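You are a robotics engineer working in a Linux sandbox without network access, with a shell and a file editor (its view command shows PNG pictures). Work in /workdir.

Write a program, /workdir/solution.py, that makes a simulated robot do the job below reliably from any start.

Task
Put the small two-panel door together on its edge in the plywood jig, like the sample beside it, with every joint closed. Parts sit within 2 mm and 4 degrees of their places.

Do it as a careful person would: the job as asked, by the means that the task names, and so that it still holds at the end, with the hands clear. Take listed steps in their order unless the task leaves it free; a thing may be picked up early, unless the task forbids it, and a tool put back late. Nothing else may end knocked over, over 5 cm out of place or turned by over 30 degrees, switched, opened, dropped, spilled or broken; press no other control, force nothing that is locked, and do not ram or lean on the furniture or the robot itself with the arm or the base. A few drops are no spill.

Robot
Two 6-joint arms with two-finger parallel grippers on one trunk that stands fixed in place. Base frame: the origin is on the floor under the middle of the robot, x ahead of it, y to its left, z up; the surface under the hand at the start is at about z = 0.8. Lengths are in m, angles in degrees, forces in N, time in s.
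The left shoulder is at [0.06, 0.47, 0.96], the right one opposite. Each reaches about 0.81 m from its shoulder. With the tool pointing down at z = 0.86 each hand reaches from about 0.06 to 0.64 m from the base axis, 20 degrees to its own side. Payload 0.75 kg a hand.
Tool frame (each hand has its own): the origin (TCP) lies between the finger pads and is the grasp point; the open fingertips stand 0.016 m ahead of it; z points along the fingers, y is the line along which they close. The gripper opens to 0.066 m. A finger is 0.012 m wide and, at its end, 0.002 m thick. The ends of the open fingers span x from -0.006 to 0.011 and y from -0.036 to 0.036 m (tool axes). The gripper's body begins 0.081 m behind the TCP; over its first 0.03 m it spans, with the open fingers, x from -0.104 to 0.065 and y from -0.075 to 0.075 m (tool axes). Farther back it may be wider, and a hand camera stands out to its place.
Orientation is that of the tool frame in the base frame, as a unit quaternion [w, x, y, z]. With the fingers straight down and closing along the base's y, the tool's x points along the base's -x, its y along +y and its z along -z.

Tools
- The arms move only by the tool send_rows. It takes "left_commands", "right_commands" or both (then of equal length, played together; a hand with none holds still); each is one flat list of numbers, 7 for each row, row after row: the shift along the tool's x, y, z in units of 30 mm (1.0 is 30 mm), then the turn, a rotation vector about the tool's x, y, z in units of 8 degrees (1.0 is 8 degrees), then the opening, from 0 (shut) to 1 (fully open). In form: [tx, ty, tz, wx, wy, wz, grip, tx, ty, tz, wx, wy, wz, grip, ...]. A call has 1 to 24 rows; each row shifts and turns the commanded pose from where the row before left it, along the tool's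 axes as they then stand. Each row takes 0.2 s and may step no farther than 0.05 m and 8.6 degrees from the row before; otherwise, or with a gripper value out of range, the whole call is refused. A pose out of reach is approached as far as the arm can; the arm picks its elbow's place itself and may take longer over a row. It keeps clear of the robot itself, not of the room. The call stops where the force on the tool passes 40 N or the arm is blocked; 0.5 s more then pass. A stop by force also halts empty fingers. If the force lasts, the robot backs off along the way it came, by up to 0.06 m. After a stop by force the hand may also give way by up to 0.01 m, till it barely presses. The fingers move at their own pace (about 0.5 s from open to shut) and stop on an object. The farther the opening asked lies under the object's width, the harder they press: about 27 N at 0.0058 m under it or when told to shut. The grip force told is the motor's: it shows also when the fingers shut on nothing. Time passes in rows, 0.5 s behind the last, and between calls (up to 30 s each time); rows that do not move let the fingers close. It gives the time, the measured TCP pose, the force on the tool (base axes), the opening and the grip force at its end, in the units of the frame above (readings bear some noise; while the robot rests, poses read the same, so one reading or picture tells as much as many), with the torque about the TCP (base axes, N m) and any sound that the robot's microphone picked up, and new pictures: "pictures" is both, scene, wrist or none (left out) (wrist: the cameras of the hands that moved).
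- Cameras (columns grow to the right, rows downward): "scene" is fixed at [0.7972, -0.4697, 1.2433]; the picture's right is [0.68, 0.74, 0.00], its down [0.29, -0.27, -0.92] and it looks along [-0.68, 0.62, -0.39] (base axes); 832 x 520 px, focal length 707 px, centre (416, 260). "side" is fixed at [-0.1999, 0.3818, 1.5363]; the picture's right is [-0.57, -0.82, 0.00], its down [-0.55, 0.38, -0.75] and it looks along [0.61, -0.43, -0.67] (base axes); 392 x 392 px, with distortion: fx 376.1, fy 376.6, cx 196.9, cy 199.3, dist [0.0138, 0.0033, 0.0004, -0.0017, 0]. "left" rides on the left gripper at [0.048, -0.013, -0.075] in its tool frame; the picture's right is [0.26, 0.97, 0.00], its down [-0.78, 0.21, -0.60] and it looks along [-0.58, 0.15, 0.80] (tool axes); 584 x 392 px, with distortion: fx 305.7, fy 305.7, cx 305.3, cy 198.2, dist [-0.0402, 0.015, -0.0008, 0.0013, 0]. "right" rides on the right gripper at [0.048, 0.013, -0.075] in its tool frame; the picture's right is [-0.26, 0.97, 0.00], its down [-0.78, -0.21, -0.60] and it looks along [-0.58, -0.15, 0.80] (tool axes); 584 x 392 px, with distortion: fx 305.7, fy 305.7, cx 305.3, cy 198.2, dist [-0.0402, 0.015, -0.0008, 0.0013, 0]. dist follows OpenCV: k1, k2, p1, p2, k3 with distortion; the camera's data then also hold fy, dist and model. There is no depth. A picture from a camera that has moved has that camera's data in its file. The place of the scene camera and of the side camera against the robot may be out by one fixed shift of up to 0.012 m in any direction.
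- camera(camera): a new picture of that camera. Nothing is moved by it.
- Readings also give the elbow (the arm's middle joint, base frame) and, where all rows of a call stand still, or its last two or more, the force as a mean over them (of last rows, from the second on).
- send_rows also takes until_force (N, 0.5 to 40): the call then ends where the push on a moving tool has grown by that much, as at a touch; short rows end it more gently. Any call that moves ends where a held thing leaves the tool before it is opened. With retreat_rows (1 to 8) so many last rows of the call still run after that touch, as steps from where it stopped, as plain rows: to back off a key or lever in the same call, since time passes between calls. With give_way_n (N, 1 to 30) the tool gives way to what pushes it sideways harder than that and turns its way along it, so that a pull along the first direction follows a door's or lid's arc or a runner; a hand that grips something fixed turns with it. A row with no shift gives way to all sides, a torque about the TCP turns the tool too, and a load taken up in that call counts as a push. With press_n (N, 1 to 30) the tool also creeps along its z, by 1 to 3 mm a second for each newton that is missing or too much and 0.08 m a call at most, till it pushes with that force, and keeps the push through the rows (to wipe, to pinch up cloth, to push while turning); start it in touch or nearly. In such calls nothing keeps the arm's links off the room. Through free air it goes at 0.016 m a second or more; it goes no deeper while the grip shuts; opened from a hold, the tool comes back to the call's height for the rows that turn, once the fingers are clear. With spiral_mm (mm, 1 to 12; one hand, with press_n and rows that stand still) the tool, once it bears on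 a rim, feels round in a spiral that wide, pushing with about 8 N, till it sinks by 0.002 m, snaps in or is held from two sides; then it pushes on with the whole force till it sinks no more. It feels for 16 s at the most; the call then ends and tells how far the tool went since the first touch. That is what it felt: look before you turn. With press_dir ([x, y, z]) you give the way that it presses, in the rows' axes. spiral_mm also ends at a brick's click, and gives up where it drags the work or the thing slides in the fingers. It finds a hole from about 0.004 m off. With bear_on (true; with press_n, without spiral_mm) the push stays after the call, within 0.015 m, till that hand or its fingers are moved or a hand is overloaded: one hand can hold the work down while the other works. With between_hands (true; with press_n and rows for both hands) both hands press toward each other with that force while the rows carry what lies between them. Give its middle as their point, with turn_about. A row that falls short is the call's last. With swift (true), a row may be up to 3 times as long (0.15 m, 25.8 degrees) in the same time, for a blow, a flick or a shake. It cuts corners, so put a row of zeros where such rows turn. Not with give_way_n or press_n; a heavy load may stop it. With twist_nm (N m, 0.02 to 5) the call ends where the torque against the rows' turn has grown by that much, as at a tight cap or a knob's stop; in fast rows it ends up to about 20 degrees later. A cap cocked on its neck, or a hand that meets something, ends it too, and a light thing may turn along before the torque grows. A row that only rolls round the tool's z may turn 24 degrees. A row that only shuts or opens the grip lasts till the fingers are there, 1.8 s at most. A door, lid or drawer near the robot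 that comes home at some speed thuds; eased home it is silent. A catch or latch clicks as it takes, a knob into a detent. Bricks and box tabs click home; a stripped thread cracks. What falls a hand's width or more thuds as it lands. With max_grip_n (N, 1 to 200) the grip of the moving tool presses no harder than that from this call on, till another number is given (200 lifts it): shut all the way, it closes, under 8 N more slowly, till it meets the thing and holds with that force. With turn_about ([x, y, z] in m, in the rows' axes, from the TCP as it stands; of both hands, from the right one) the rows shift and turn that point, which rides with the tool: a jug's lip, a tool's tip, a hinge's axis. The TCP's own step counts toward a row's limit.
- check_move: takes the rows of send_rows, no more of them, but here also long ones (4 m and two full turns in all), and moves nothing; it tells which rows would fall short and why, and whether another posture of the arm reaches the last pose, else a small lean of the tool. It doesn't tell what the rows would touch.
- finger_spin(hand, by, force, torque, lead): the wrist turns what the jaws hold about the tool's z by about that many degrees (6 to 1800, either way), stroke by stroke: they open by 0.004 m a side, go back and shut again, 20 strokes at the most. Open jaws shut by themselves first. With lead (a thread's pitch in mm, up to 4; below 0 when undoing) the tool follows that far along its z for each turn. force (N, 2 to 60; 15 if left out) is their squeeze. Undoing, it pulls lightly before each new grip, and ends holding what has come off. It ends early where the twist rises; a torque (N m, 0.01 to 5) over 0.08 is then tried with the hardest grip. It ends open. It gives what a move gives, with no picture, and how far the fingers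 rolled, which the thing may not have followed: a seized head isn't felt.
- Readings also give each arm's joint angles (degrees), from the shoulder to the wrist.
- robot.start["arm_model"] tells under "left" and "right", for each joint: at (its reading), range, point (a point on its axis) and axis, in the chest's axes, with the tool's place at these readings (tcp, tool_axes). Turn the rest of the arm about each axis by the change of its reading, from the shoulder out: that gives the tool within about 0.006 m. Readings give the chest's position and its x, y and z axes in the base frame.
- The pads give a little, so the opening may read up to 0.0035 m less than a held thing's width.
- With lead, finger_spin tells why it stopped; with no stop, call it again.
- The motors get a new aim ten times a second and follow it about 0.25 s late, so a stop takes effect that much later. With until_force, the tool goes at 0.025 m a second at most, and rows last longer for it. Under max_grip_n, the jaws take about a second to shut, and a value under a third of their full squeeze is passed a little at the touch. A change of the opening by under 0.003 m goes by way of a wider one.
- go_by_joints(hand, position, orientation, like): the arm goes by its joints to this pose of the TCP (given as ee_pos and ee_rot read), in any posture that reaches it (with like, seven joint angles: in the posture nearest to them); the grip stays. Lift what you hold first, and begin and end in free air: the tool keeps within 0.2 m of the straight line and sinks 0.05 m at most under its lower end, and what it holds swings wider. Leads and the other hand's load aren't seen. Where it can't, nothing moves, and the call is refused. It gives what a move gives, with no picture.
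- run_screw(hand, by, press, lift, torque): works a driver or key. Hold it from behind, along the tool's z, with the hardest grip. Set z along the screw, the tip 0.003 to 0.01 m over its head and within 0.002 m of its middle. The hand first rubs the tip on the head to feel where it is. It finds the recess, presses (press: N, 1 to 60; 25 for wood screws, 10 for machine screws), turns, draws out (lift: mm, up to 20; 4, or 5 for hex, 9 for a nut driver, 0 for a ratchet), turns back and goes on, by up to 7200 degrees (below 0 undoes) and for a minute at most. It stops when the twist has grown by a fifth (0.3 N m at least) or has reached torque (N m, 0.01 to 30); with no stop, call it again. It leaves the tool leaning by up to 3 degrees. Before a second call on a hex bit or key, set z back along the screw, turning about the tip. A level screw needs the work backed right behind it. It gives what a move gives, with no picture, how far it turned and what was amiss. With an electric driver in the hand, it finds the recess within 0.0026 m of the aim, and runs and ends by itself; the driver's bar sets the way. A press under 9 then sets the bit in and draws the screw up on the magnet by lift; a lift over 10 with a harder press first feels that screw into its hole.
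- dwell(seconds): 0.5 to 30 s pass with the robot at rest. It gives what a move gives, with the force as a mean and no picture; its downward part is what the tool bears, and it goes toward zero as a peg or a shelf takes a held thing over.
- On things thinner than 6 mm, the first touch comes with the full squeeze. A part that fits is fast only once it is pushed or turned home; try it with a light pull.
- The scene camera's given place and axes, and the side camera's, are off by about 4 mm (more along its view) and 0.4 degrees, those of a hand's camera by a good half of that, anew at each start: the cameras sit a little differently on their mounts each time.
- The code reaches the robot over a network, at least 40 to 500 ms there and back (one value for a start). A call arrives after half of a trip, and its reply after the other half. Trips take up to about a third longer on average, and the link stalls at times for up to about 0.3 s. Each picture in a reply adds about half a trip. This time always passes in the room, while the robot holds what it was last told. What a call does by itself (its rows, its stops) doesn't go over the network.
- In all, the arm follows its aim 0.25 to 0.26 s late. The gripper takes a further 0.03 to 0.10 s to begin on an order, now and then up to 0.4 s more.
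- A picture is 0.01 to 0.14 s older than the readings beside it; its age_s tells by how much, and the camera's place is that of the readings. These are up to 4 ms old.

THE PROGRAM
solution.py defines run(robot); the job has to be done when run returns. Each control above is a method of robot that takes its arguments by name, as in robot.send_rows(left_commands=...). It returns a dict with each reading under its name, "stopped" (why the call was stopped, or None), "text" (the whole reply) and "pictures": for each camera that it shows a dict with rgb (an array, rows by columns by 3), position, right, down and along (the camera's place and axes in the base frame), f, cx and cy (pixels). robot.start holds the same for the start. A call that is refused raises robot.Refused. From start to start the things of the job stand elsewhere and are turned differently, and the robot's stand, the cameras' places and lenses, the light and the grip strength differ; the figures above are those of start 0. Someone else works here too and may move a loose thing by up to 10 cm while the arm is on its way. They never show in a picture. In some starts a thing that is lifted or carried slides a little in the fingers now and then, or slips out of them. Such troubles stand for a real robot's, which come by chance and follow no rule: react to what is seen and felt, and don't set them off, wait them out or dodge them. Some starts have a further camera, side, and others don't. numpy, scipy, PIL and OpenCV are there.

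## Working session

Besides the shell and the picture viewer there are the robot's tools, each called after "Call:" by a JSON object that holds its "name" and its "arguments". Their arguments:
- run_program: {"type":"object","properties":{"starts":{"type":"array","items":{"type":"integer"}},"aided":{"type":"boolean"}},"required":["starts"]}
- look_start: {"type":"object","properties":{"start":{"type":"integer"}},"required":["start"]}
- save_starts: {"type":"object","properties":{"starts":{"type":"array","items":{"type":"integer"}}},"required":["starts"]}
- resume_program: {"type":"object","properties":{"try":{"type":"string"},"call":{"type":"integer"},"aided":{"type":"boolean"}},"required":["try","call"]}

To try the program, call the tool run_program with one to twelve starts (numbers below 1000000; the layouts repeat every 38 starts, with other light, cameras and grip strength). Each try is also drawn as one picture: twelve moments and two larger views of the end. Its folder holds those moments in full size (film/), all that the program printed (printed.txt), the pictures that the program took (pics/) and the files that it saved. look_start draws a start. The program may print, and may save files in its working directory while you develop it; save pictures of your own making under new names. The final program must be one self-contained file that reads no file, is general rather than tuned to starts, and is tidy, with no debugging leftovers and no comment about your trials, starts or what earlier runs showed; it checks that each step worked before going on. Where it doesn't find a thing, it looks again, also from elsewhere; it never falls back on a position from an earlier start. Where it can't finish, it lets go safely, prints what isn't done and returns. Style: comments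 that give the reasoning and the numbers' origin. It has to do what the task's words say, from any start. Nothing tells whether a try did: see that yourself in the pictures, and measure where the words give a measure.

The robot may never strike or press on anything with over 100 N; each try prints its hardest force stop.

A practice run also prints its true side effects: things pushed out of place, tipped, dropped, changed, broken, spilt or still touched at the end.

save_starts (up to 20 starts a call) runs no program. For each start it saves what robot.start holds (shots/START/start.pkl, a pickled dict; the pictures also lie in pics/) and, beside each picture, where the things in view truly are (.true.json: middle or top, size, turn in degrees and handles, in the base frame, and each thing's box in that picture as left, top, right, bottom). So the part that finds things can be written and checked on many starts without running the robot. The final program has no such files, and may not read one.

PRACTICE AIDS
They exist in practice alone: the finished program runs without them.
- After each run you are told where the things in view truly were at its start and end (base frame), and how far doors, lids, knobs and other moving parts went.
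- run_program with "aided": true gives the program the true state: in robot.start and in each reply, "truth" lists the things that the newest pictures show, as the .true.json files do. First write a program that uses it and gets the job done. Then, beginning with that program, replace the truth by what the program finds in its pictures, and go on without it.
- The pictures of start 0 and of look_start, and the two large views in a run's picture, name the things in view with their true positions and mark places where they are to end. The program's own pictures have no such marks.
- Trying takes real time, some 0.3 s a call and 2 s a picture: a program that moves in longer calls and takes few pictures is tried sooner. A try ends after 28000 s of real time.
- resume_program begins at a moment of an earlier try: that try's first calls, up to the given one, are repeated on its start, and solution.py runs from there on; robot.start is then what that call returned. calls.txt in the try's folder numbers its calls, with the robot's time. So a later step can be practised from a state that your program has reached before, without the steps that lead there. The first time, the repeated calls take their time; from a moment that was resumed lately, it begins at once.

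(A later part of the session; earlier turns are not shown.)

```bash
cd /workdir; cat src/p5_cell.py
```

```text
# --------------------------------------------------------------------------------------
# The work cell: looking at things and moving among them
# --------------------------------------------------------------------------------------

# In the base frame (mm): the bench top, and the robot's own table, pole and arm bases.
ROOM = np.array([box(3000, 3000, (700, 800)), box((-500, 168), 1500, (700, 834)),
                 box((-200, 0), 140, (700, 2000)),
                 box((-60, 165), (-570, -370), (700, 990)), box((-60, 165), (370, 570), (700, 990))])
BENCH_EDGE = 0.2
PARKED = np.array([-10, -25, 95, 0, 100, 0]) * DEG


class Cell:
    def __init__(self, robot):
        self.robot, self.belief, self.rng = robot, Belief(), np.random.default_rng(0)
        self.left, self.right = self.arms = [Arm(robot, self.belief, side) for side in ("left", "right")]
        self.left.mate, self.right.mate = self.right, self.left
        self.scene = Frame(self.belief, camera_pose(robot.start["pictures"]["scene"]), spread(8, 0.5))
        self.cameras = {"scene": self.scene, **{arm.side: arm.camera for arm in self.arms}}
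        self.fixtures, self.parts, self.furniture = [], [], [(ROOM, np.eye(4))]
        self.spare = itertools.cycle([Frame(self.belief, np.eye(4), spread(0, 0)) for _ in range(16)])

    def keep(self, camera):
        """A frame that stays where the camera is now."""
        frame = next(self.spare)
        frame.put(np.eye(4), spread(0, 0), camera)
        frame.attach(None)
        return frame

    def solids(self):
        return [thing.solid for thing in self.fixtures + self.parts]

    def obstacles(self, *left_out):
        things = [thing for thing in self.fixtures + self.parts if thing not in left_out]
        return self.furniture + [(thing.shape.bulk, thing.T) for thing in things]

    def view(self, name, picture):
        robot = grown([solid for arm in self.arms for solid in arm.solids()], 3 * MM)
        return View(picture, self.cameras[name], robot)

    def match(self, frame, pairs, least):
        """Fits the pairs, searching over the frame's pose. Keeps a fit that finds enough edges."""
        saved = self.belief.save()
        share, count = fit(self.belief, pairs, self.solids, search(frame, pairs, self.solids(), self.rng))
        if share < least or count < 20:
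            self.belief.restore(saved)
        return share * (count >= 20)

    def track(self, part, views, modes):
        """Finds a part again that may have moved by these modes, or by several times as much."""
        dark = part.shape.wood == "walnut"
        # A wider search has to do clearly better, and a panel seen edge-on is no ground for it.
        lead = 0.08 if dark else 0.03
        facing = max(abs(unit(view.T[:3, 3] - part.T[:3, 3]) @ part.T[:3, 1]) for view in views)
        saved, best = self.belief.save(), (part.shape.least - lead, None)
        for size in (1,) if dark and facing < 0.45 else (1, 3, 6):
            part.fade(1, modes * size)
            share = self.match(part, [(view, part) for view in views], 0)
            if share > best[0] + lead:
                best, chosen = (share, self.belief.save()), size
            self.belief.restore(saved)
            if best[1] and best[0] > 0.83:
                break
        self.belief.restore(best[1] or saved)
        trace("track", part, best[0], best[1] and chosen, self.coloured(part, views))
        return best[1] is not None

    def coloured(self, part, views):
        """The share of the part's place that has its wood's colour; all if little is in sight."""
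        X, others = apply(part.T, part.shape.core), [thing.solid for thing in self.fixtures + self.parts if thing is not part]
        odds = np.concatenate([view.colour_odds(part.shape.wood)[view.pixel(view.project(X))[1]][view.sees(X, others)]
                               for view in views])
        return np.mean(odds > -0.7) if len(odds) > 8 else 1.0

    def confirm(self, part, views, modes):
        """Whether the part is still there: by its edges, or where those are unclear by its colour."""
        return self.track(part, views, modes) or self.coloured(part, views) > 0.85

    def views(self, reply, least=0.65):
        """The reply's pictures, with the hands' cameras placed by the fixtures in them."""
        views = [self.view(name, reply["pictures"][name]) for name in self.cameras if name in reply["pictures"]]
        for view in views:
            if view.camera is not self.scene:
                self.match(view.camera, [(view, thing) for thing in self.fixtures], least)
        return views

    def look(self, *arms, pictures="both"):
        """Pictures come with a row of standing still, and so with readings of the same moment."""
        still = {arm.side + "_commands": [0] * 6 + [min(1, arm.opened / OPEN)] for arm in arms}
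        reply = self.robot.send_rows(**still, pictures=pictures)
        for arm in self.arms:
            arm.read(reply)
        return self.views(reply)

    def route(self, arm, goal, margin):
        """A clear way to the joint readings `goal`, by random trees grown from both its ends."""
        obstacles = self.obstacles(arm.load) + arm.mate.solids()
        points, ends, rng = arm.points(), np.array([arm.q, goal]), self.rng
        at_ends = arm.clearance(ends, points, obstacles)

        def over_bench(Q):
            return (arm.pose_at(Q) @ arm.load.local)[:, 0, 3] - BENCH_EDGE

        def clear(a, b):
            Q = np.linspace(a, b, int(np.abs(b - a).sum() / (4 * DEG)) + 2)
            # Near its ends the way may be as tight as they are.
            growth = np.abs(Q[:, None] - ends).max(-1) * 0.1 * strict ** 2
            needed = np.minimum(margin * strict, (at_ends - MM + growth).min(1))
            if arm.load and over_bench(Q).min() < min(40 * MM, *over_bench(ends) - 5 * MM):
                return False
            return all((arm.clearance(Q[k], points, obstacles) > needed[k]).all()
                       for k in (slice(2, None, 5), slice(None)))

        trees = [[[end]] for end in ends]
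        for n, strict in enumerate(np.linspace(1, 0.4, 900)):
            tree, way = trees[n % 2], trees[n % 2][rng.integers(len(trees[n % 2]))]
            # Steps lead mostly up or back from the work: of the tool as it is, or of the joints.
            T, size = arm.pose_at(way[-1]), rng.random() * (n > 0)
            if rng.random() < 0.6:
                q = arm.reading_for(backed(moved(T, size * rng.normal((0, 0, 0.1), 0.04)), size * rng.uniform(0, 0.08)))
            else:
                q = way[-1] + size * rng.normal([0, -25, 5, 0, 5, 0], [12, 15, 20, 25, 20, 25]) * DEG
            if n and (leeway(q) < 0 or not clear(way[-1], q)):
                continue
            tree.append(way + [q] if n else way)
            other = min(trees[1 - n % 2], key=lambda way: np.abs(way[-1] - q).sum() * rng.uniform(1, 2))
            if clear(tree[-1][-1], other[-1]):
                path = (tree[-1] + other[::-1])[::1 - 2 * (n % 2)]
                for k in range(len(path) - 2, 0, -1):
                    if clear(path[k - 1], path[k + 1]):
                        del path[k]
                return path[1:]
        return None

    def travel(self, arm, goal, margin=25 * MM, pictures=None):
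        path = self.route(arm, goal, margin)
        if path is None:
            raise Setback(f"the {arm.side} arm has no clear way")
        return arm.follow(path, pictures=pictures)

    def park(self, arm):
        if np.abs(arm.q - PARKED * arm.signs).max() > 5 * DEG:
            arm.opening = 0 if arm.load else OPEN
            self.travel(arm, PARKED * arm.signs)

    def viewpoints(self, arm, target, near, far, margin):
        """Clear, reachable joint readings at which the hand's camera has the target in sight."""
        toward = unit(self.rng.normal(size=(8000, 3)))
        toward[:, 2] = -np.abs(toward[:, 2])
        right = unit(np.cross(toward, self.rng.normal(size=toward.shape)))
        # The fingers hide the lower half of the picture, so the target goes above its middle.
        R = np.stack([right, np.cross(toward, right), toward], -1) @ rot(-11 * DEG * EX)
        eye = target - toward * self.rng.uniform(near, far, (len(R), 1))
        Q = arm.reading_for(pose(R, eye) @ inverse(arm.camera.local))
        Q = Q[(leeway(Q) > 3 * DEG) & (np.abs(Q[:, 3]) < 100 * DEG)][:500]
        return Q[arm.clearance(Q, gripper_points(OPEN), self.obstacles() + arm.mate.solids()) > margin]
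```

```bash
cd /workdir; cat src/p6_survey.py src/p7_detect.py src/p8_grasp.py
```

```text
# --------------------------------------------------------------------------------------
# Finding the fixtures, and looking the bench over
# --------------------------------------------------------------------------------------

# The work station in the jig's axes (x along the jig, to the robot's left; y towards the
# robot). The racks and the sample are fixed to it; where it stands is found at every start.
STATION = [("jig", JIG, np.eye(4)),
           ("panel rack", PANEL_RACK, pose(p=(0.25, 0.09, 0))),
           ("rail rack", RAIL_RACK, pose(rot(90 * DEG * EZ), (-0.235, 0.045, 0))),
           ("sample", SAMPLE, pose(p=(0.3, -0.045, 0)))]
# Other work lies round it: a wrapped board, a slat, and drawers and frames behind them.
OTHER_WORK = np.array([box((-231, 415), (-600, -102), (0, 31)), box((-785, -245), (-200, -120), (0, 34)),
                       box(2000, (-600, -235), (0, 150))])
# No loose part stands higher than a rail on end.
LOOSE_ROOM = np.array([box((-700, 450), (-250, 400), (-300, 140))])


def find_station(cell, view):
    """Tries the station's outline all over the bench within the arms' reach."""
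    jig = cell.fixtures[0]
    best, steps = np.array([0.45, 0, 90 * DEG]), np.array([6 * MM, 6 * MM, 3 * DEG])
    for counts, blur in (((30, 45, 3), 5), ((4, 4, 4), 2)):
        jig.put(pose(rot(best[2] * EZ), (*best[:2], BENCH)), np.array([0.015, 0.015, 0, 0, 0, 1.5 * DEG]))
        edges = [(thing, apply(thing.local if thing.parent else np.eye(4), thing.shape.points),
                  *view.outline(thing.shape, thing.T, cell.solids(), 18, whole=True)) for thing in cell.fixtures]
        local = np.concatenate([points[k] for _, points, k, *_ in edges])
        bins = direction_bin(np.concatenate([entry[-1] for entry in edges]))
        grid = best + steps * np.array(list(itertools.product(*[range(-n, n + 1) for n in counts])))
        scores = []
        for tries in np.array_split(grid, len(grid) // 500):
            T = pose(rot(tries[:, 2:] * EZ), np.c_[tries[:, :2], np.full(len(tries), BENCH)])
            seen, near = view.nearness(view.project(apply(T, local)), bins, blur)
            scores.append(np.where(seen, near, 0.3).sum(1))
        best, steps = grid[np.concatenate(scores).argmax()], steps / 3
    jig.local = pose(rot(best[2] * EZ), (*best[:2], BENCH))
    return cell.match(cell.scene, [(view, thing) for thing in cell.fixtures], 0.7) >= 0.7


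def set_up(cell):
    flat = np.array([MM, MM, 0.2 * MM, 0, 0, 0.3 * DEG])
    for name, shape, T in STATION:
        thing = Thing(cell.belief, name, shape, T, flat)
        thing.parent = cell.fixtures[0] if cell.fixtures else None
        cell.fixtures.append(thing)
    if not find_station(cell, cell.view("scene", cell.robot.start["pictures"]["scene"])):
        # The hands may hide it; they go straight up and back, which needs no map.
        for arm in cell.arms:
            arm.follow([PARKED * arm.signs])
        if not find_station(cell, cell.view("scene", cell.robot.camera(camera="scene")["pictures"]["scene"])):
            raise Setback("the jig is not to be seen")
    cell.furniture.append((OTHER_WORK, cell.fixtures[0].T))


def survey(cell, plan):
    """Takes a picture for each (arm, target) from a new direction, and one of the whole scene.

    Each picture keeps a frame of its own for its camera, which later fits go on refining.
    """
    for arm in cell.arms:
        cell.park(arm)
    views, earlier = [], {arm: [arm.q] for arm in cell.arms}
    cell.furniture.append((LOOSE_ROOM, cell.fixtures[0].T))
    try:
        for arm, target in plan:
            cell.park(arm.mate)
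            Q = cell.viewpoints(arm, target, 0.26, 0.36, 30 * MM)
            if not len(Q):
                continue
            toward = unit(target - (arm.pose_at(Q) @ arm.camera.local)[:, :3, 3])
            others = unit(target - np.array([view.T[:3, 3] for view in views] + [cell.scene.T[:3, 3]]))
            # New directions tell shapes apart, and new postures the joints' offsets.
            worth = np.arccos((toward @ others.T).max(1)).clip(0, 0.6) - 0.5 * toward[:, 2] \
                + 0.25 * np.linalg.norm(Q[:, None] - earlier[arm], axis=-1).min(1).clip(0, 1.3) \
                - 0.08 * np.abs(Q - arm.q).max(1)
            view, = cell.views(cell.travel(arm, Q[worth.argmax()], pictures="wrist"), 0.55)
            earlier[arm].append(arm.q)
            view.camera = cell.keep(view.camera)
            views.append(view)
        cell.park(arm)
    finally:
        cell.furniture.pop()
    return views + [cell.view("scene", cell.robot.camera(camera="scene")["pictures"]["scene"])]


def whole_bench(cell):
    """The survey of all the places where parts may lie; each hand begins at the jig."""
    places = [(cell.left, 60, 20), (cell.left, 130, 70), (cell.left, 100, 0), (cell.left, 0, 90),
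              (cell.right, -60, 40), (cell.right, -20, 80), (cell.right, -190, 70),
              (cell.right, -280, 80), (cell.right, -300, 40)]
    return [(arm, apply(cell.fixtures[0].T, np.array([[x, y, 20]]) * MM)[0]) for arm, x, y in places]


# --------------------------------------------------------------------------------------
# Finding loose parts in whatever pose they lie
# --------------------------------------------------------------------------------------

VOXEL = 4 * MM


class Evidence:
    """What a set of views says about the places that known things neither fill nor hide."""

    def __init__(self, cell, views, wood):
        self.views, solids = views, cell.solids()
        self.depths = []
        for view in views:
            grid = np.stack(np.meshgrid(*[np.arange(1.5, n + 2, 4) for n in view.size]), -1)
            self.depths.append(cast(view.T[:3, 3], view.rays(grid), solids)[0].reshape(grid.shape[:2]))
        # The hull: voxels that have the wood's colour from every side.
        self.low = np.array([0.17, cell.fixtures[0].T[1, 3] - 0.56, BENCH - VOXEL / 2])
        self.hull = np.full((130, 240, 38), -4, np.float32)
        k = np.argwhere(self.hull[1:-1, 1:-1, 1:-1]) + 1
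        odds = np.zeros(len(k))
        for n, view in enumerate(views):
            X = self.low + k * VOXEL
            seen, index = self.sight(n, X, view.project(X))
            odds += seen * view.colour_odds(wood)[index]
            k, odds = k[odds > -1.9 - 0.5 * n], odds[odds > -1.9 - 0.5 * n]
        free = distance(self.low + k * VOXEL, solids + cell.furniture[:2], VOXEL) > -MM
        self.hull[tuple(k[free].T)] = odds[free]

    def sight(self, n, X, u):
        view = self.views[n]
        seen, index = view.pixel(u)
        ahead = X @ view.T[:3, 2] - view.T[:3, 3] @ view.T[:3, 2]
        return seen & (ahead > 0.03) & (ahead < self.depths[n][index[0] // 4, index[1] // 4] + 3 * MM), index

    def filled(self, shape, T):
        """How far the shape at the poses T lies within the hull: 0 for wholly, else below."""
        k = np.clip((apply(T, shape.core) - self.low) / VOXEL + 0.5, 0, np.subtract(self.hull.shape, 1)).astype(int)
        return np.clip(self.hull[k[..., 0], k[..., 1], k[..., 2]] - 0.8, -3, 0).mean(-1)

    def edges(self, shape, T, blur):
        """How much nearer to like-running edges than by chance the shape's outline lies."""
        points, along, faces = shape.frame
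        X, score = apply(T, points), np.zeros(len(T))
        ahead = X + along @ np.swapaxes(T[:, :3, :3], 1, 2) * MM
        for n, view in enumerate(self.views):
            if not view.pixel(view.project(X[::20]))[0].any():
                continue
            eye = apply(inverse(T), view.T[None, :3, 3])
            facing = [eye[:, 0] @ face.T > (points * face).sum(1) for face in faces]
            u = view.project(X)
            near = view.nearness(u, direction_bin((view.project(ahead) - u)[..., ::-1] * [1, -1]), blur)[1]
            # Edges between two lit faces of the same wood are faint, so they count half.
            weight = (facing[0] ^ facing[1]) + 0.5 * (facing[0] & facing[1])
            score += (self.sight(n, X, u)[0] * weight * (near - 0.3)).sum(1)
        return score / len(points)

    def candidates(self, shape, rng):
        """Random poses in the hull, improved by annealing; the best of each cluster."""
        k = np.argwhere(self.hull > 0.9)
        if not len(k):
            return []
        # Parts lie on a face, or lean; any other pose is reached from those.
        count = 30000
        faces = Rotation.create_group("O").as_matrix()[rng.integers(24, size=count)]
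        lean = rng.uniform(0, 50 * DEG, (count, 1)) * (rng.random((count, 1)) < 0.5)
        T = pose(rot(rng.uniform(0, 2 * np.pi, (count, 1)) * EZ) @ rot(lean * EX) @ faces,
                 self.low + (k[rng.integers(len(k), size=count)] + rng.uniform(-0.5, 0.5, (count, 3))) * VOXEL)
        sunk = apply(T, shape.corners)[..., 2].min(1) - BENCH
        T[:, 2, 3] -= np.where(sunk < 12 * MM, sunk, 0)
        T = T[np.argsort(-self.filled(shape, T))[:1500]]

        def worth(T, blur):
            return self.edges(shape, T, blur) + 1.5 * self.filled(shape, T)

        turn = 1 / np.sqrt((shape.half ** 2).sum() - shape.half ** 2)
        for keep, size, blur in ((300, 5, 5), (150, 4, 4), (80, 3, 3), (40, 2, 2.2), (16, 1.2, 1.6)):
            score = worth(T, blur)
            best = spaced(T, score, shape, keep, 2.5 * size * MM)
            T, score = T[best], score[best]
            for _ in range(5):
                # Steps along and about the part's own axes, a few of them at a time.
                steps = rng.normal(size=(400 // keep + 1, len(T), 6)) * np.r_[1, 1, 1, turn] * size * MM
                steps *= rng.random(steps.shape) < 0.45
                tries = np.r_[T[None], T @ nudge(np.eye(4), steps)]
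                scores = np.r_[score, worth(tries[1:].reshape(-1, 4, 4), blur)].reshape(-1, len(T))
                T, score = tries[scores.argmax(0), np.arange(len(T))], scores.max(0)
        return T[spaced(T, score, shape, 8, 8 * MM)]


def spaced(T, score, shape, count, apart):
    """The best poses that differ by more than `apart`, and crowd no place with all of them."""
    axes = T[:, :3, :3] * np.sqrt(shape.half)
    marks = np.c_[T[:, :3, 3], (axes @ np.swapaxes(axes, 1, 2)).reshape(-1, 9)]
    score, chosen = score.copy(), []
    while len(chosen) < count and np.isfinite(score.max()):
        chosen.append(score.argmax())
        score[np.linalg.norm(marks - marks[chosen[-1]], axis=1) < apart] = -np.inf
        score[np.linalg.norm(marks[:, :3] - marks[chosen[-1], :3], axis=1) < 40 * MM] -= 2 / count
    return chosen


def find_parts(cell, views, wanted):
    """Finds the wanted parts in the views, which are then no longer wanted."""
    for shape in [STILE_BLANK, RAIL_BLANK, PANEL] * 3:
        todo = [part for part in wanted if part.blank is shape]
        if not todo:
            continue
        evidence = Evidence(cell, views, shape.wood)
        for T in evidence.candidates(shape, cell.rng):
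            if not todo or distance(apply(T, shape.skin), cell.obstacles()).min() < -4 * MM:
                continue
            part = todo[0]
            part.put(T, spread(2, 2))
            part.shape, part.grooves = shape, np.zeros(2)
            cell.parts.append(part)
            share = cell.match(part, [(view, part) for view in views], shape.least)
            trace("candidate", part.name, share, part.T[:3, 3] * 1000)
            if share < shape.least:
                cell.parts.remove(part)
            else:
                wanted.remove(todo.pop(0))


def groove_marks(part, side):
    """Points along the middle of one of the part's two narrow sides, and along both its flanks."""
    across, along = (EZ, EX) if part.blank is STILE_BLANK else (EX, EZ)
    half = part.blank.bulk[0, 1]
    line = side * across * (half + 0.2 * MM) + np.linspace(-0.85, 0.85, 15)[:, None] * along * half
    return line + np.array([0, 6, -6])[:, None, None] * MM * EY


def weigh_grooves(cell, part, views):
    """Adds to the log odds of a groove in each of the part's two narrow sides.

    From a width of 2.5 px on, a groove shows under 0.93 times as bright as its flanks.
    In the shade of a narrow gap it doesn't, so a side that faces something tells little.
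    """
    for (n, side), view in itertools.product(enumerate((1, -1)), views):
        X = apply(part.T, groove_marks(part, side))
        u, seen = view.project(X), view.sees(X, cell.solids()).all(0)
        if seen.sum() >= 4:
            width = np.abs((u[1] - u[2]) @ (unit(u[0, -1] - u[0, 0])[::-1] * [1, -1]))[seen].mean() / 2
            light = cv2.remap(view.light, np.float32(u), None, cv2.INTER_LINEAR)[:, seen]
            ratio = np.median(light[0] / (light[1:].min(0) + 1))
            before = X[0, seen] + unit(X[0].mean(0) - part.T[:3, 3]) * 10 * MM
            room = (distance(before, cell.obstacles(part)[1:]) > 5 * MM).mean()
            trace("groove", part, side, view.name, width, ratio, room, seen.sum())
            part.grooves[n] += np.clip((0.93 - ratio) * 20, -0.5 - 2 * room, 3) \
                * np.clip(width - 2.3, 0, 1) * (ratio < 1.3)


def sort_parts(parts):
    """Gives stiles and rails their likeliest shapes, with the groove on their plus side.

    Of the three rails one has two grooves. Returns the parts that are still in doubt.
    """
    stiles, rails = ([part for part in parts if part.blank is blank] for blank in (STILE_BLANK, RAIL_BLANK))
    for part in stiles + rails:
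        if part.grooves[1] > part.grooves[0]:
            part.local = part.local @ pose(rot(np.pi * (EX if part in stiles else EZ)))
            part.grooves = part.grooves[::-1]
    rails.sort(key=lambda rail: -rail.grooves[1])
    for part in stiles + rails:
        part.shape = STILE if part in stiles else CROSS_RAIL if part is rails[0] else END_RAIL
    plain = rails[0].grooves[1] > 2.4 and rails[1].grooves[1] < 1
    return [part for part in stiles + rails if (part in rails and not plain)
            or (part.shape is not CROSS_RAIL and np.ptp(part.grooves) < 2.4)]


# --------------------------------------------------------------------------------------
# Choosing grasps
# --------------------------------------------------------------------------------------

# The fingers close in towards their tips, so the pads bear mainly on this patch.
PINCH = np.array([2.5, 0, 10]) * MM
PAD = np.array([(x, 0, z) for x in (-2, 2.5, 7) for z in (1, 6, 10, 14)]) * MM
# A hand comes and goes this far along its fingers, each of them this far off the part.
APPROACH, PLAY = 35 * MM, 4.5 * MM

# Tool poses in a part's axes, the part's width there, and a cost for a poor hold.
Grasps = collections.namedtuple("Grasps", "poses widths costs")


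@functools.cache
def grasps(shape):
    ends = (-43, -34, -20, 0, 20, 34, 43)
    if shape is STILE:
        places = [(0, 1, itertools.product((-45, -25, -10, 0, 10, 25, 45), [0], (-11, -5, 5, 11))),
                  (0, 2, itertools.product((-30, 0, 30), (-2, 2), [0]))]
    elif shape is PANEL:
        places = [(1, 1, itertools.product((-24, -12, 0, 12, 24), [0], (-39, -30, 0, 30, 39)))]
    else:
        places = [(0, 0, itertools.product([0], (-3, 0, 3), ends)),
                  (0, 1, itertools.product((-10, 0, 10), [0], ends)),
                  (1, 0, itertools.product([0], [0], (-61, 61)))]
    angles = np.arange(0, 360, 7.5)[:, None] * DEG
    poses, widths, costs = [], [], []
    for block, axis, points in places:
        half, closing = shape.bulk[block, 1], np.eye(3)[axis]
        for point, side in itertools.product(np.array(list(points)) * MM, (closing, -closing)):
            across = np.roll(closing, 1)
            R = rot(angles * closing) @ np.c_[across, side, np.cross(across, side)]
            T = pose(R, point - R @ PINCH)
            borne = (np.abs(apply(T, PAD)) < half).all(-1).mean(-1)
            fingers, housing = (distance(apply(inverse(T), shape.skin), [(boxes, np.eye(4))]).min(-1)
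                                for boxes in (gripper_boxes(2 * (half[axis] + MM)), HOUSING))
            # The part's weight turns it in the fingers the more, the farther off they hold.
            lever_cost = (np.linalg.norm(point) / (50 * MM)) ** 2 * (2 if shape is STILE else 0.3)
            good = (borne > 0.24) & (fingers > 0) & (housing > 7 * MM)
            poses.append(T[good])
            widths.append(np.full(good.sum(), 2 * half[axis]))
            costs.append((3 * (1 - borne) ** 2 + lever_cost + np.exp(1 - housing / (7 * MM)))[good])
    return Grasps(*map(np.concatenate, (poses, widths, costs)))


def posture_cost(Q):
    """Grows as the joints near the ends of their ranges; infinite beyond."""
    free = leeway(Q)
    return np.where(free > 0, np.exp(-np.abs(free) / (8 * DEG)) + 0.3 * Q[..., 3] ** 2, np.inf)


def reach_cost(cell, arm, part, tool, widths, rise, lenient=0):
    """The cost of holding the part with these tool poses, by the joints' and the hand's room.

    The hand has to come and go along its fingers, and to move the part upright by `rise`.
    """
    way = arm.reading_for(np.stack([tool, backed(tool, APPROACH), moved(tool, rise * EZ)], 1))
    cost = np.minimum(posture_cost(way), np.where(leeway(way) > -lenient * DEG, 3, np.inf)).max(1)
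    cost[np.ptp(way, axis=1).max(1) > 50 * DEG] = np.inf
    obstacles, room = cell.obstacles(part), np.full(len(tool), -np.inf)
    near = np.concatenate([apply(thing.T, thing.shape.skin) for thing in cell.parts + cell.fixtures
                           if thing is not part])
    near = near[((near > tool[:, :3, 3].min(0) - 0.13) & (near < tool[:, :3, 3].max(0) + 0.13)).all(1)]
    for width in np.unique(widths):
        k = np.flatnonzero(np.isfinite(cost) & (widths == width))
        # The fingertips may all but touch things; the rest of the hand keeps well off.
        tips = distance(apply(tool[k], finger_points(width + 2 * PLAY)), obstacles).min(-1)
        k, tips = k[tips > -lenient * MM], tips[tips > -lenient * MM]
        body = arm.clearance(way[k], HOUSING_SKIN, obstacles).min(-1) - 7 * MM
        k, tips, body = (values[body > -lenient * MM] for values in (k, tips, body))
        outline = [(gripper_boxes(width + 2 * PLAY), np.eye(4))]
        room[k] = np.minimum(tips, distance(apply(inverse(tool[k]), near), outline, 15 * MM).min(-1, initial=1))
        cost[k] += 3 * np.exp(-room[k].clip(-3 * MM) / (2 * MM)) + 2 * np.exp(-body / (8 * MM))
    return np.where(room > -lenient * MM, cost, np.inf)


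def apart_cost(given, given_width, taking):
    """The cost of each grasp of `taking` beside the other hand's, as that stays and as it goes."""
    cost = np.zeros(len(taking.poses))
    giver = [(gripper_boxes(given_width + 2 * PLAY), backed(given, back)) for back in (0, APPROACH)]
    for width in np.unique(taking.widths):
        T = taking.poses[taking.widths == width]
        points = np.r_[gripper_points(width + 2 * PLAY), [[0, 0, -0.25]]]
        room = distance(np.concatenate([apply(backed(T, back), points) for back in (0, APPROACH)], 1), giver).min(1)
        cost[taking.widths == width] = np.where(room > 8 * MM, 4 * np.exp(-room / (12 * MM)), np.inf)
    # Hands that come from the same side would have their forearms cross.
    return cost + np.where(taking.poses[:, :3, 2] @ given[:3, 2] < 0.4, 0, np.inf)


def some(choice, costs, count, rng):
    """Up to `count` of the cheaper grasps, with these costs; chance keeps them varied."""
    k = np.argsort(costs + rng.uniform(0, 1, len(costs)))[:count]
    k = k[np.isfinite(costs[k])]
    return Grasps(choice.poses[k], choice.widths[k], costs[k])


def meeting(cell, giver, part, G):
    """Joint readings of the giver at which its mate can take the part with the grasp G."""
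    taker, count = giver.mate, 12000
    T = pose(Rotation.random(count, cell.rng).as_matrix(),
             cell.rng.uniform((0.27, -0.2, 0.93), (0.42, 0.15, 1.1), (count, 3)))
    held = inverse(part.local)
    ways = [arm.reading_for(np.stack([T @ grasp, T @ backed(grasp, APPROACH)], 1))
            for arm, grasp in ((giver, held), (taker, G))]
    # Low and away from the jig, a part that slips does the least harm.
    cost = sum(posture_cost(way).max(1) + np.ptp(way, axis=1).max(1) for way in ways) \
        + 8 * T[:, 2, 3] + 8 * T[:, 0, 3] + 0.2 * np.abs(ways[0][:, 0] - giver.q).max(1)
    obstacles = cell.obstacles(part)
    for k in np.argsort(cost)[:min(300, np.isfinite(cost).sum())]:
        (give, _), (take, _) = Q = ways[0][k], ways[1][k]
        if giver.clearance(Q[0], giver.points(), obstacles).min() > 25 * MM \
                and taker.clearance(Q[1], gripper_points(OPEN), obstacles).min() > 25 * MM \
                and taker.clearance(take, HOUSING_SKIN, giver.solids(give)) > 15 * MM \
                and giver.clearance(give, HOUSING_SKIN, taker.solids(take)) > 15 * MM:
            return give
    return None
```

```bash
cd /workdir; cat src/p9_hands.py src/pa_job.py
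```

```text
# --------------------------------------------------------------------------------------
# Taking, handing over, putting in and letting go
# --------------------------------------------------------------------------------------

def slips(part):
    """How a part moves in the fingers: it slides along the pads, and above all it pivots."""
    pivot = np.r_[np.cross(EY, part.local[:3, 3] - PINCH), EY] * 3 * DEG
    return np.r_[np.diag(np.r_[MM, 0.3 * MM, MM, np.full(3, 0.7 * DEG)]), [pivot]]


def see_load(cell, arm, views, size=1.0):
    part = arm.load
    if arm.gap < arm.width - 4 * MM:
        raise Setback(f"the {part.name} has slipped out of the {arm.side} hand")
    return cell.track(part, views, slips(part) * size)


def close_on(cell, arm, part, G, width):
    """Brings the hand before the part, sees that it is there, and takes hold of it."""
    giver = arm.mate if arm.mate.load is part else None
    arm.opening = width + 2 * PLAY + 20 * MM
    views = cell.views(cell.travel(arm, arm.reading_for(backed(part.T @ G, APPROACH)), pictures="both"))
    if not (see_load(cell, giver, views) if giver else cell.track(part, views, spread(1, 1))):
        raise Setback(f"the {part.name} is not where it was")
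    goal, arm.opening = part.T @ G, width + 2 * PLAY
    if np.linalg.norm(step_to(arm.T, backed(goal, APPROACH))[:3]) > 15 * MM:
        raise Setback(f"the {part.name} has moved")
    arm.slide(backed(goal, 0.8 * APPROACH), goal, pace=8 * MM)
    # Off the middle, one finger would shove the part before the other meets it.
    if (np.abs(step_to(arm.T, goal)[:3] @ goal[:3, :3]) > np.array([2.5, 1.5, 2]) * MM).any():
        arm.slide(goal)
    trace("grasp", part, arm.side, step_to(arm.T, goal)[:3] @ goal[:3, :3] * 1000, goal[:3, 2], apply(G, PINCH[None]) * 1000, width)
    arm.set_fingers(0)
    if not -3.5 * MM < arm.gap - width < 3 * MM:
        let_go(arm, width)
        raise Setback(f"the {arm.side} hand missed the {part.name}")
    part.attach(arm.tool)
    part.fade(1, slips(part))
    arm.load, arm.width = part, width


def let_go(arm, width, pictures=None):
    arm.load = None
    arm.set_fingers(width + 2 * PLAY)
    return arm.slide(backed(arm.T, APPROACH), pace=8 * MM, pictures=pictures)


def pick_up(cell, arm, part, G, width, rise):
    cell.park(arm.mate)
    close_on(cell, arm, part, G, width)
    see_load(cell, arm, cell.views(arm.slide(moved(arm.T, rise * EZ), pictures="both")))


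def hand_over(cell, giver, taking):
    """Passes the load to the other hand, which takes one of the grasps `taking`."""
    part, taker = giver.load, giver.mate
    cost = taking.costs + apart_cost(inverse(part.local), giver.width, taking)
    for k in np.argsort(cost)[:min(12, np.isfinite(cost).sum())]:
        place = meeting(cell, giver, part, taking.poses[k])
        if place is not None:
            break
    else:
        raise Setback(f"the hands find no way to pass the {part.name}")
    cell.park(taker)
    cell.travel(giver, place)
    close_on(cell, taker, part, taking.poses[k], taking.widths[k])
    let_go(giver, giver.width)
    cell.park(giver)
    see_load(cell, taker, cell.look(taker))


def put_down(cell, arm):
    """Lays the load on a free patch of the bench: a rail flat, a stile on its edge."""
    part, count, rng = arm.load, 1500, cell.rng
    up = EZ if part.shape is STILE else EY
    face = rot(np.cross(up, EZ) * np.pi / 2) @ HALF_TURNS[rng.integers(4, size=count), :3, :3]
    T = pose(rot(rng.uniform(0, 2 * np.pi, (count, 1)) * EZ) @ face,
             rng.uniform((0.24, -0.55, 0), (0.5, 0.2, 0), (count, 3)) + (BENCH + part.shape.half @ up) * EZ)
    room = distance(apply(moved(T, 0.1 * MM * EZ), part.shape.skin), cell.obstacles(part)[1:]).min(1)
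    edge = apply(T, part.shape.corners)[..., 0].min(1) - 0.2
    T, room = T[np.minimum(room, edge) > 10 * MM], room[np.minimum(room, edge) > 10 * MM]
    # A leaning part is held askew, and may be let go from a little above the bench.
    for above in (0, 5 * MM, 12 * MM) if len(T) else ():
        tool = moved(T, above * EZ) @ inverse(part.local)
        cost = reach_cost(cell, arm, part, tool, np.full(len(T), arm.width), 40 * MM) + 4 * np.exp(-room / (15 * MM))
        if np.isfinite(cost.min()):
            break
    else:
        raise Setback(f"the {arm.side} hand finds no place for the {part.name}")
    goal = tool[cost.argmin()]
    cell.travel(arm, arm.reading_for(moved(goal, 40 * MM * EZ)))
    arm.slide(moved(goal, -2 * MM * EZ), pace=8 * MM, free=False)
    part.put(T[cost.argmin()], spread(1, 1))
    if not cell.track(part, cell.views(let_go(arm, arm.width, "both")), spread(2, 2)):
        raise Setback(f"the {part.name} is not where it was put down")


class Insertion:
    """Puts the load into its place, which has half a millimetre of play and a small lead-in.

    The joints stick and slip by a millimetre or so. So the part is lined up just above each
    opening until it happens to be right, and then lowered by the shoulder alone: the other
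    joints stay stuck, and the part lands where it was aimed.
    """

    def __init__(self, cell, arm, seat, goal, neighbours):
        self.cell, self.arm, self.part = cell, arm, arm.load
        self.seat, self.goal, self.neighbours = seat, goal, neighbours
        # The two lower corners, which have to find the openings.
        half = self.part.shape.half
        self.tips = np.array([[x, 0, -np.sign(goal()[2, 2]) * half[2]] for x in (-seat.span, seat.span)])

    def offsets(self):
        """Where the tips are against their final places."""
        return apply(self.part.T, self.tips) - apply(self.goal(), self.tips)

    def height(self):
        return self.offsets()[:, 2].mean()

    def tool_at(self, height, shift=0):
        return moved(self.goal(), height * EZ + shift) @ inverse(self.part.local)

    def see(self, views, size=1.0):
        for part in self.neighbours:
            self.cell.track(part, views, spread(0.15, 0.2))
        found = see_load(self.cell, self.arm, views, size)
        trace("see", self.part, self.offsets().ravel() * 1000, self.doubt() * 1000)
        return found

    def doubt(self):
        """How well the tips' sideways place against the jig is known."""
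        J = np.array([(self.part.jacobian(at) - self.cell.fixtures[0].jacobian(at))[:2]
                      for at in apply(self.part.T, self.tips)]).reshape(4, -1)
        return np.sqrt(np.diag(J @ self.cell.belief.P @ J.T).max())

    def call_observer(self):
        """Has the other hand look at the tips, from close by and from across the scene camera's view."""
        cell, observer = self.cell, self.arm.mate
        tips = apply(self.part.T, self.tips)
        Q = cell.viewpoints(observer, tips.mean(0), 0.15, 0.32, 35 * MM)[:120]
        eyes = (observer.pose_at(Q) @ observer.camera.local)[:, :3, 3]
        solids = cell.solids() + self.arm.solids()
        marks = apply(self.part.T, self.part.shape.corners)
        across = unit(np.cross(tips.mean(0) - cell.scene.T[:3, 3], EZ))
        worth = [(cast(eye, marks - eye, solids)[0] > 0.9).mean() / np.linalg.norm(eye - tips.mean(0))
                 * (0.5 + abs(unit(eye - tips.mean(0)) @ across)) for eye in eyes]
        for k in np.argsort(worth)[:-4:-1]:
            if (path := cell.route(observer, Q[k], 25 * MM)) is not None:
                observer.follow(path)
                return True
        return False

    def enter(self, level, shift):
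        """Lines the tips up over the opening at that height, and tries whether they go in."""
        arm = self.arm
        shoulder = arm.base.T[:3, 3]
        swing = np.cross(arm.base.T[:3, :3] @ links(arm.q + arm.joints.offsets)[3][1],
                         apply(self.goal(), self.tips).mean(0) + level * EZ - shoulder)
        drift = swing / -swing[2] * [1, 1, 0]
        for tolerance in np.array([0.6, 0.7, 0.9, 1.2, np.inf]) * MM:
            offsets = self.offsets()
            above = offsets[:, 2:] - level
            miss = np.abs(offsets + drift * (above + MM) - shift)[:, :2].max()
            if miss < tolerance and (tolerance == np.inf or above.max() < 9 * MM):
                break
            arm.slide(self.tool_at(level + 4.5 * MM, shift - drift * 5.5 * MM), pace=6 * MM)
        # Eight millimetres too far make about 4 N, too little to turn the part in the fingers.
        arm.follow([arm.q + np.eye(6)[1] * (above.mean() + 8 * MM) / -swing[2]], 4 * MM, free=False)
        trace("peck", self.part, level * 1000, tolerance * 1000, miss * 1000, above.ravel() * 1000, (self.height() - level) * 1000)
        return self.height() < level - 2.5 * MM

    def push_home(self):
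        """Lowers the part in steps that press with 10 N at most, and jiggles it where it catches."""
        arm, stalls = self.arm, 0
        for _ in range(12):
            height = self.height()
            if height < MM or stalls > 2:
                break
            target = max(height - 22 * MM, -5 * MM)
            arm.slide(self.tool_at(target), pace=5 * MM, free=False)
            if self.height() > max(target + 7 * MM, MM):
                stalls += 1
                target = self.height() - 8 * MM
                sways = [way * size * (1.5 + stalls) * MM for way in (EX, EY) for size in (1, -1)]
                arm.slide(*[self.tool_at(target, sway) for sway in sways + [0]], pace=4 * MM, free=False)
            trace("push", self.part, target * 1000, self.offsets().ravel() * 1000, stalls)

    def is_in(self):
        """Whether the pictures show both tips so far in that the part can be let go."""
        arm = self.arm
        arms = [arm, arm.mate][:1 + self.observed]
        found, offsets = self.see(self.cell.look(*arms)), self.offsets()
        return found and offsets[:, 2].max() < self.seat.safe and np.abs(offsets[:, :2]).max() < 3 * MM

    observed = False

    def run(self):
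        arm, cell, top = self.arm, self.cell, self.seat.levels[0]
        cell.park(arm.mate)
        reply = cell.travel(arm, arm.reading_for(self.tool_at(top + 16 * MM)), pictures="both")
        found = self.see(cell.views(reply))
        for attempt in range(10):
            if not self.observed and (self.doubt() > 0.5 * MM or attempt >= 2 or not found):
                self.observed = self.call_observer()
                found = self.see(cell.look(arm, arm.mate), 0.3 if found else 1)
            if not found:
                raise Setback(f"the {self.part.name} is not to be made out in the hand")
            # Should the pictures be out by the same amount each time, chance makes up for it.
            shift = cell.rng.normal(size=3) * [1, 1, 0] * 0.15 * MM * min(attempt, 5)
            if all(self.enter(level, shift) for level in self.seat.levels):
                self.push_home()
                if self.is_in():
                    return
            arm.slide(moved(arm.T, max(top + 7 * MM - self.offsets()[:, 2].min(), 5 * MM) * EZ), pace=6 * MM)
            found = self.see(cell.look(*[arm, arm.mate][:1 + self.observed]))
        raise Setback(f"the {self.part.name} does not go in")


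# --------------------------------------------------------------------------------------
# The job
# --------------------------------------------------------------------------------------

# A part's place in the jig's axes. Parts go in by stages. `levels` are the heights over the
# place at which the part meets an opening, with tips `span` to either side of its middle;
# less than `safe` above the place it cannot fall over any more.
Seat = collections.namedtuple("Seat", "name stage shape turn x z levels span safe")
SEATS = [Seat(name, stage, shape, turn, x * MM, z * MM, tuple(np.multiply(levels, MM)), span * MM, safe * MM)
         for name, stage, shape, turn, x, z, levels, span, safe in (
             ("bottom stile", 0, STILE, 0, 0, 29.5, (15.6,), 125, 9),
             ("cross rail", 1, CROSS_RAIL, 0, 0, 97, (19,), 9, 7),
             ("left rail", 1, END_RAIL, 3, 112.5, 97, (19,), 9, 7),
             ("right rail", 1, END_RAIL, 0, -112.5, 97, (19,), 9, 7),
             ("left panel", 2, PANEL, 0, 56, 96.5, (127, 108), 45, 12),
             ("right panel", 2, PANEL, 0, -56, 96.5, (127, 108), 45, 12),
             ("top stile", 3, STILE, 1, 0, 164.5, (19,), 112, 9))]
LIFT = 45 * MM
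# What a handover costs in the units of the grasp costs.
HANDOVER = 3.0


def misfit(part, T):
    """The step from the pose T, or the like pose nearest to the part, to the part."""
    return min((step_to(T @ turn, part.T) for turn in SYMMETRIES[part.shape]),
               key=lambda step: np.linalg.norm(step[3:]))


class Job:
    def __init__(self, robot):
        self.cell, self.lost = Cell(robot), []

    # ---- What lies where

    def begin(self):
        cell = self.cell
        set_up(cell)
        kinds = [("stile", STILE_BLANK)] * 2 + [("rail", RAIL_BLANK)] * 3
        self.lost = [Thing(cell.belief, name, blank, np.eye(4), spread(0, 0)) for name, blank in kinds]
        # The panels are looked for in the two slots of their rack first.
        for y in (-28 * MM, 28 * MM):
            slot = cell.fixtures[1].T @ pose(p=(0, y, 61.5 * MM))
            cell.parts.append(Thing(cell.belief, "panel", PANEL, slot, spread(5, 1)))

    def take_stock(self):
        """Looks the whole bench over: checks the known parts, and searches for the others."""
        cell = self.cell
        views = survey(cell, whole_bench(cell))
        for part in list(cell.parts):
            if not cell.track(part, views, spread(1, 1)):
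                cell.parts.remove(part)
                self.lost.append(part)
        find_parts(cell, views, self.lost)
        if self.lost:
            raise Setback("not to be found: " + ", ".join(part.name for part in self.lost))
        self.read_grooves(views)
        for _ in range(6):
            arm, q = groove_viewpoint(cell, sort_parts(cell.parts))
            if arm is None:
                break
            cell.park(arm.mate)
            views = cell.views(cell.travel(arm, q, pictures="wrist"))
            for part in cell.parts:
                cell.match(part, [(view, part) for view in views], part.shape.least)
            self.read_grooves(views)
        sort_parts(cell.parts)
        trace("stock", cell.parts)

    def read_grooves(self, views):
        for part in self.cell.parts:
            if part.blank is not PANEL:
                weigh_grooves(self.cell, part, views)

    def place_of(self, seat):
        """The seat's pose; the door stands where the bottom stile has come to lie in the jig."""
        base = self.cell.fixtures[0].T
        if seat.stage and (stile := self.occupant(SEATS[0])):
            base = nudge(base, misfit(stile, self.place_of(SEATS[0])) * [1, 1, 0, 0, 0, 1])
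        return base @ pose(p=(seat.x, 0, seat.z)) @ HALF_TURNS[seat.turn]

    def occupant(self, seat):
        """The part that is in the seat, if not yet home then at least safely begun."""
        for part in self.cell.parts:
            if part.shape is seat.shape and part.parent is None:
                step = np.abs(misfit(part, self.place_of(seat)))
                if step[:2].max() < 5 * MM and step[2] < seat.safe and step[3:].max() < 5 * DEG:
                    return part
        return None

    def gap(self, seat):
        """How far the seat's part stands proud of its place, at the higher end."""
        step = misfit(self.occupant(seat), self.place_of(seat))
        return step[2] + abs(step[3:] @ self.place_of(seat)[:3, 1]) * seat.span

    def loose_parts(self):
        seated = [self.occupant(seat) for seat in SEATS]
        return [part for part in self.cell.parts if part not in seated]

    def in_the_way(self, part, T, rise):
        """The loose parts that the part would meet on its way up from the pose T."""
        swept = [(part.shape.bulk, moved(T, height * EZ)) for height in np.arange(5 * MM, rise, 8 * MM)]
        margin = -MM if T is part.local else 3 * MM
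        return [other for other in self.loose_parts() if other is not part
                and distance(apply(other.T, other.shape.skin), swept).min() < margin]

    # ---- Choosing what to do

    def lift_for(self, part):
        """Enough to get the part out of whatever it stands in."""
        jig = self.cell.fixtures[0].T
        inside = part.shape is PANEL and np.abs(apply(inverse(jig), part.T[None, :3, 3])[0, :2] / [0.13, 0.02]).max() < 1
        return 135 * MM if inside else LIFT

    def taking_costs(self, arm, part, lenient=0):
        choice = grasps(part.shape)
        return reach_cost(self.cell, arm, part, part.T @ choice.poses, choice.widths, self.lift_for(part), lenient)

    def placing_costs(self, arm, part, seat, choice, lenient=0):
        """For each of the part's like poses in the seat, and each grasp."""
        return np.array([reach_cost(self.cell, arm, part, self.place_of(seat) @ turn @ choice.poses,
                                    choice.widths, seat.levels[0] + 16 * MM, lenient)
                         for turn in SYMMETRIES[part.shape]])

    def onward(self, arm, part, seat):
        """Grasps for the arm to take the part over with: such as place it, else such as pass it back."""
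        choice = grasps(part.shape)
        placing = self.placing_costs(arm, part, seat, choice).min(0)
        return Grasps(*map(np.concatenate, zip(some(choice, choice.costs + placing, 200, self.cell.rng),
                                               some(choice, choice.costs + 8, 100, self.cell.rng))))

    def best_start(self, part, seat, lenient):
        """The cheapest way to pick the part up for the seat: its cost, the arm and the grasp."""
        choice, best = grasps(part.shape), (np.inf, None, None, None)
        taking = {arm: choice.costs + self.taking_costs(arm, part, lenient) for arm in self.cell.arms}
        for arm, cost in taking.items():
            cost = cost + (self.placing_costs(arm, part, seat, choice).min(0) if seat else 0)
            if cost.min() < best[0]:
                best = cost.min(), arm, choice.poses[cost.argmin()], choice.widths[cost.argmin()]
        for arm, cost in taking.items():
            if seat and cost.min() + HANDOVER + 0.5 < best[0]:
                onward = self.onward(arm.mate, part, seat)
                for G, width, first in zip(*some(choice, cost, 14, self.cell.rng)):
                    total = first + HANDOVER + min(20, (onward.costs + apart_cost(G, width, onward)).min())
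                    if total < best[0]:
                        best = total, arm, G, width
        return best

    def advance(self, seats):
        """Fills one of these seats, or clears the way for it."""
        cell, loose = self.cell, self.loose_parts()
        for lenient in (0, 2):
            options = []
            for seat, part in itertools.product(seats, loose):
                if part.shape is seat.shape:
                    blocking = self.in_the_way(part, part.local, LIFT) \
                        + self.in_the_way(part, self.place_of(seat), seat.levels[0] + 30 * MM)
                    cell.parts = [other for other in cell.parts if other not in blocking]
                    cost, *start = self.best_start(part, seat, lenient)
                    cell.parts += blocking
                    options.append((cost + 4 * len(blocking), seat, part, start, blocking))
            cost, seat, part, (arm, G, width), blocking = min(options, key=lambda option: option[0])
            if np.isfinite(cost):
                break
        else:
            # No hand gets at it; the part that lies nearest may be what hinders it.
            blocking = sorted((other for other in loose if other is not part),
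                              key=lambda other: distance(apply(other.T, other.shape.skin), [part.solid], 1).min())[:1]
        trace("plan", seat.name, part, cost, arm and arm.side, blocking)
        if blocking:
            self.set_aside(max(blocking, key=lambda other: other.T[2, 3]))
        elif arm is None:
            raise Setback(f"no hand gets at the {part.name}")
        else:
            pick_up(cell, arm, part, G, width, self.lift_for(part))
            self.deliver(arm, seat)

    # ---- Doing it

    def set_aside(self, part):
        _, arm, G, width = min((self.best_start(part, None, lenient) for lenient in (0, 2)), key=lambda start: start[0])
        if arm is None:
            raise Setback(f"no hand gets at the {part.name}")
        pick_up(self.cell, arm, part, G, width, self.lift_for(part))
        put_down(self.cell, arm)

    def deliver(self, arm, seat):
        cell, part = self.cell, arm.load
        for _ in range(4):
            held = Grasps(inverse(part.local)[None], np.array([arm.width]), None)
            costs = self.placing_costs(arm, part, seat, held, lenient=2)[:, 0]
            trace("deliver", arm.side, costs)
            if np.isfinite(costs.min()):
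                break
            hand_over(cell, arm, self.onward(arm.mate, part, seat))
            arm = arm.mate
        else:
            raise Setback(f"no hand can bring the {part.name} to its place")
        turn = SYMMETRIES[part.shape][costs.argmin()]
        neighbours = [self.occupant(other) for other in SEATS if other.stage == min(seat.stage - 1, 1)]
        Insertion(cell, arm, seat, lambda: self.place_of(seat) @ turn, [n for n in neighbours if n]).run()
        part.put(self.place_of(seat) @ turn, spread(0.5, 0.5))
        views = cell.views(let_go(arm, arm.width, "both"))
        if not cell.track(part, views, spread(1, 1)) or self.occupant(seat) is not part:
            raise Setback(f"the {seat.name} has not stayed in its place")
        trace("placed", seat.name, part, self.gap(seat) * 1000)

    def tidy_up(self):
        """Frees the hands after a setback; what they hold is put down, not dropped."""
        cell = self.cell
        for arm in cell.arms:
            if arm.load and arm.gap < arm.width - 4 * MM:
                cell.parts.remove(arm.load)
                self.lost.append(arm.load)
                arm.load = None
            if arm.load:
                put_down(cell, arm)
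        for arm in cell.arms:
            arm.opening = OPEN if arm.clearance(arm.q, gripper_points(OPEN), cell.obstacles()) > 8 * MM else arm.opening

    def run(self):
        self.begin()
        unsure = True
        for _ in range(30):
            try:
                if unsure:
                    self.tidy_up()
                    self.take_stock()
                    unsure = False
                empty = [seat for seat in SEATS if self.occupant(seat) is None]
                if not empty:
                    break
                self.advance([seat for seat in empty if seat.stage == empty[0].stage])
            except Setback as setback:
                print(setback)
                trace("SETBACK", setback)
                unsure = True
        for arm in self.cell.arms:
            self.cell.park(arm)


def run(robot):
    Job(robot).run()
```

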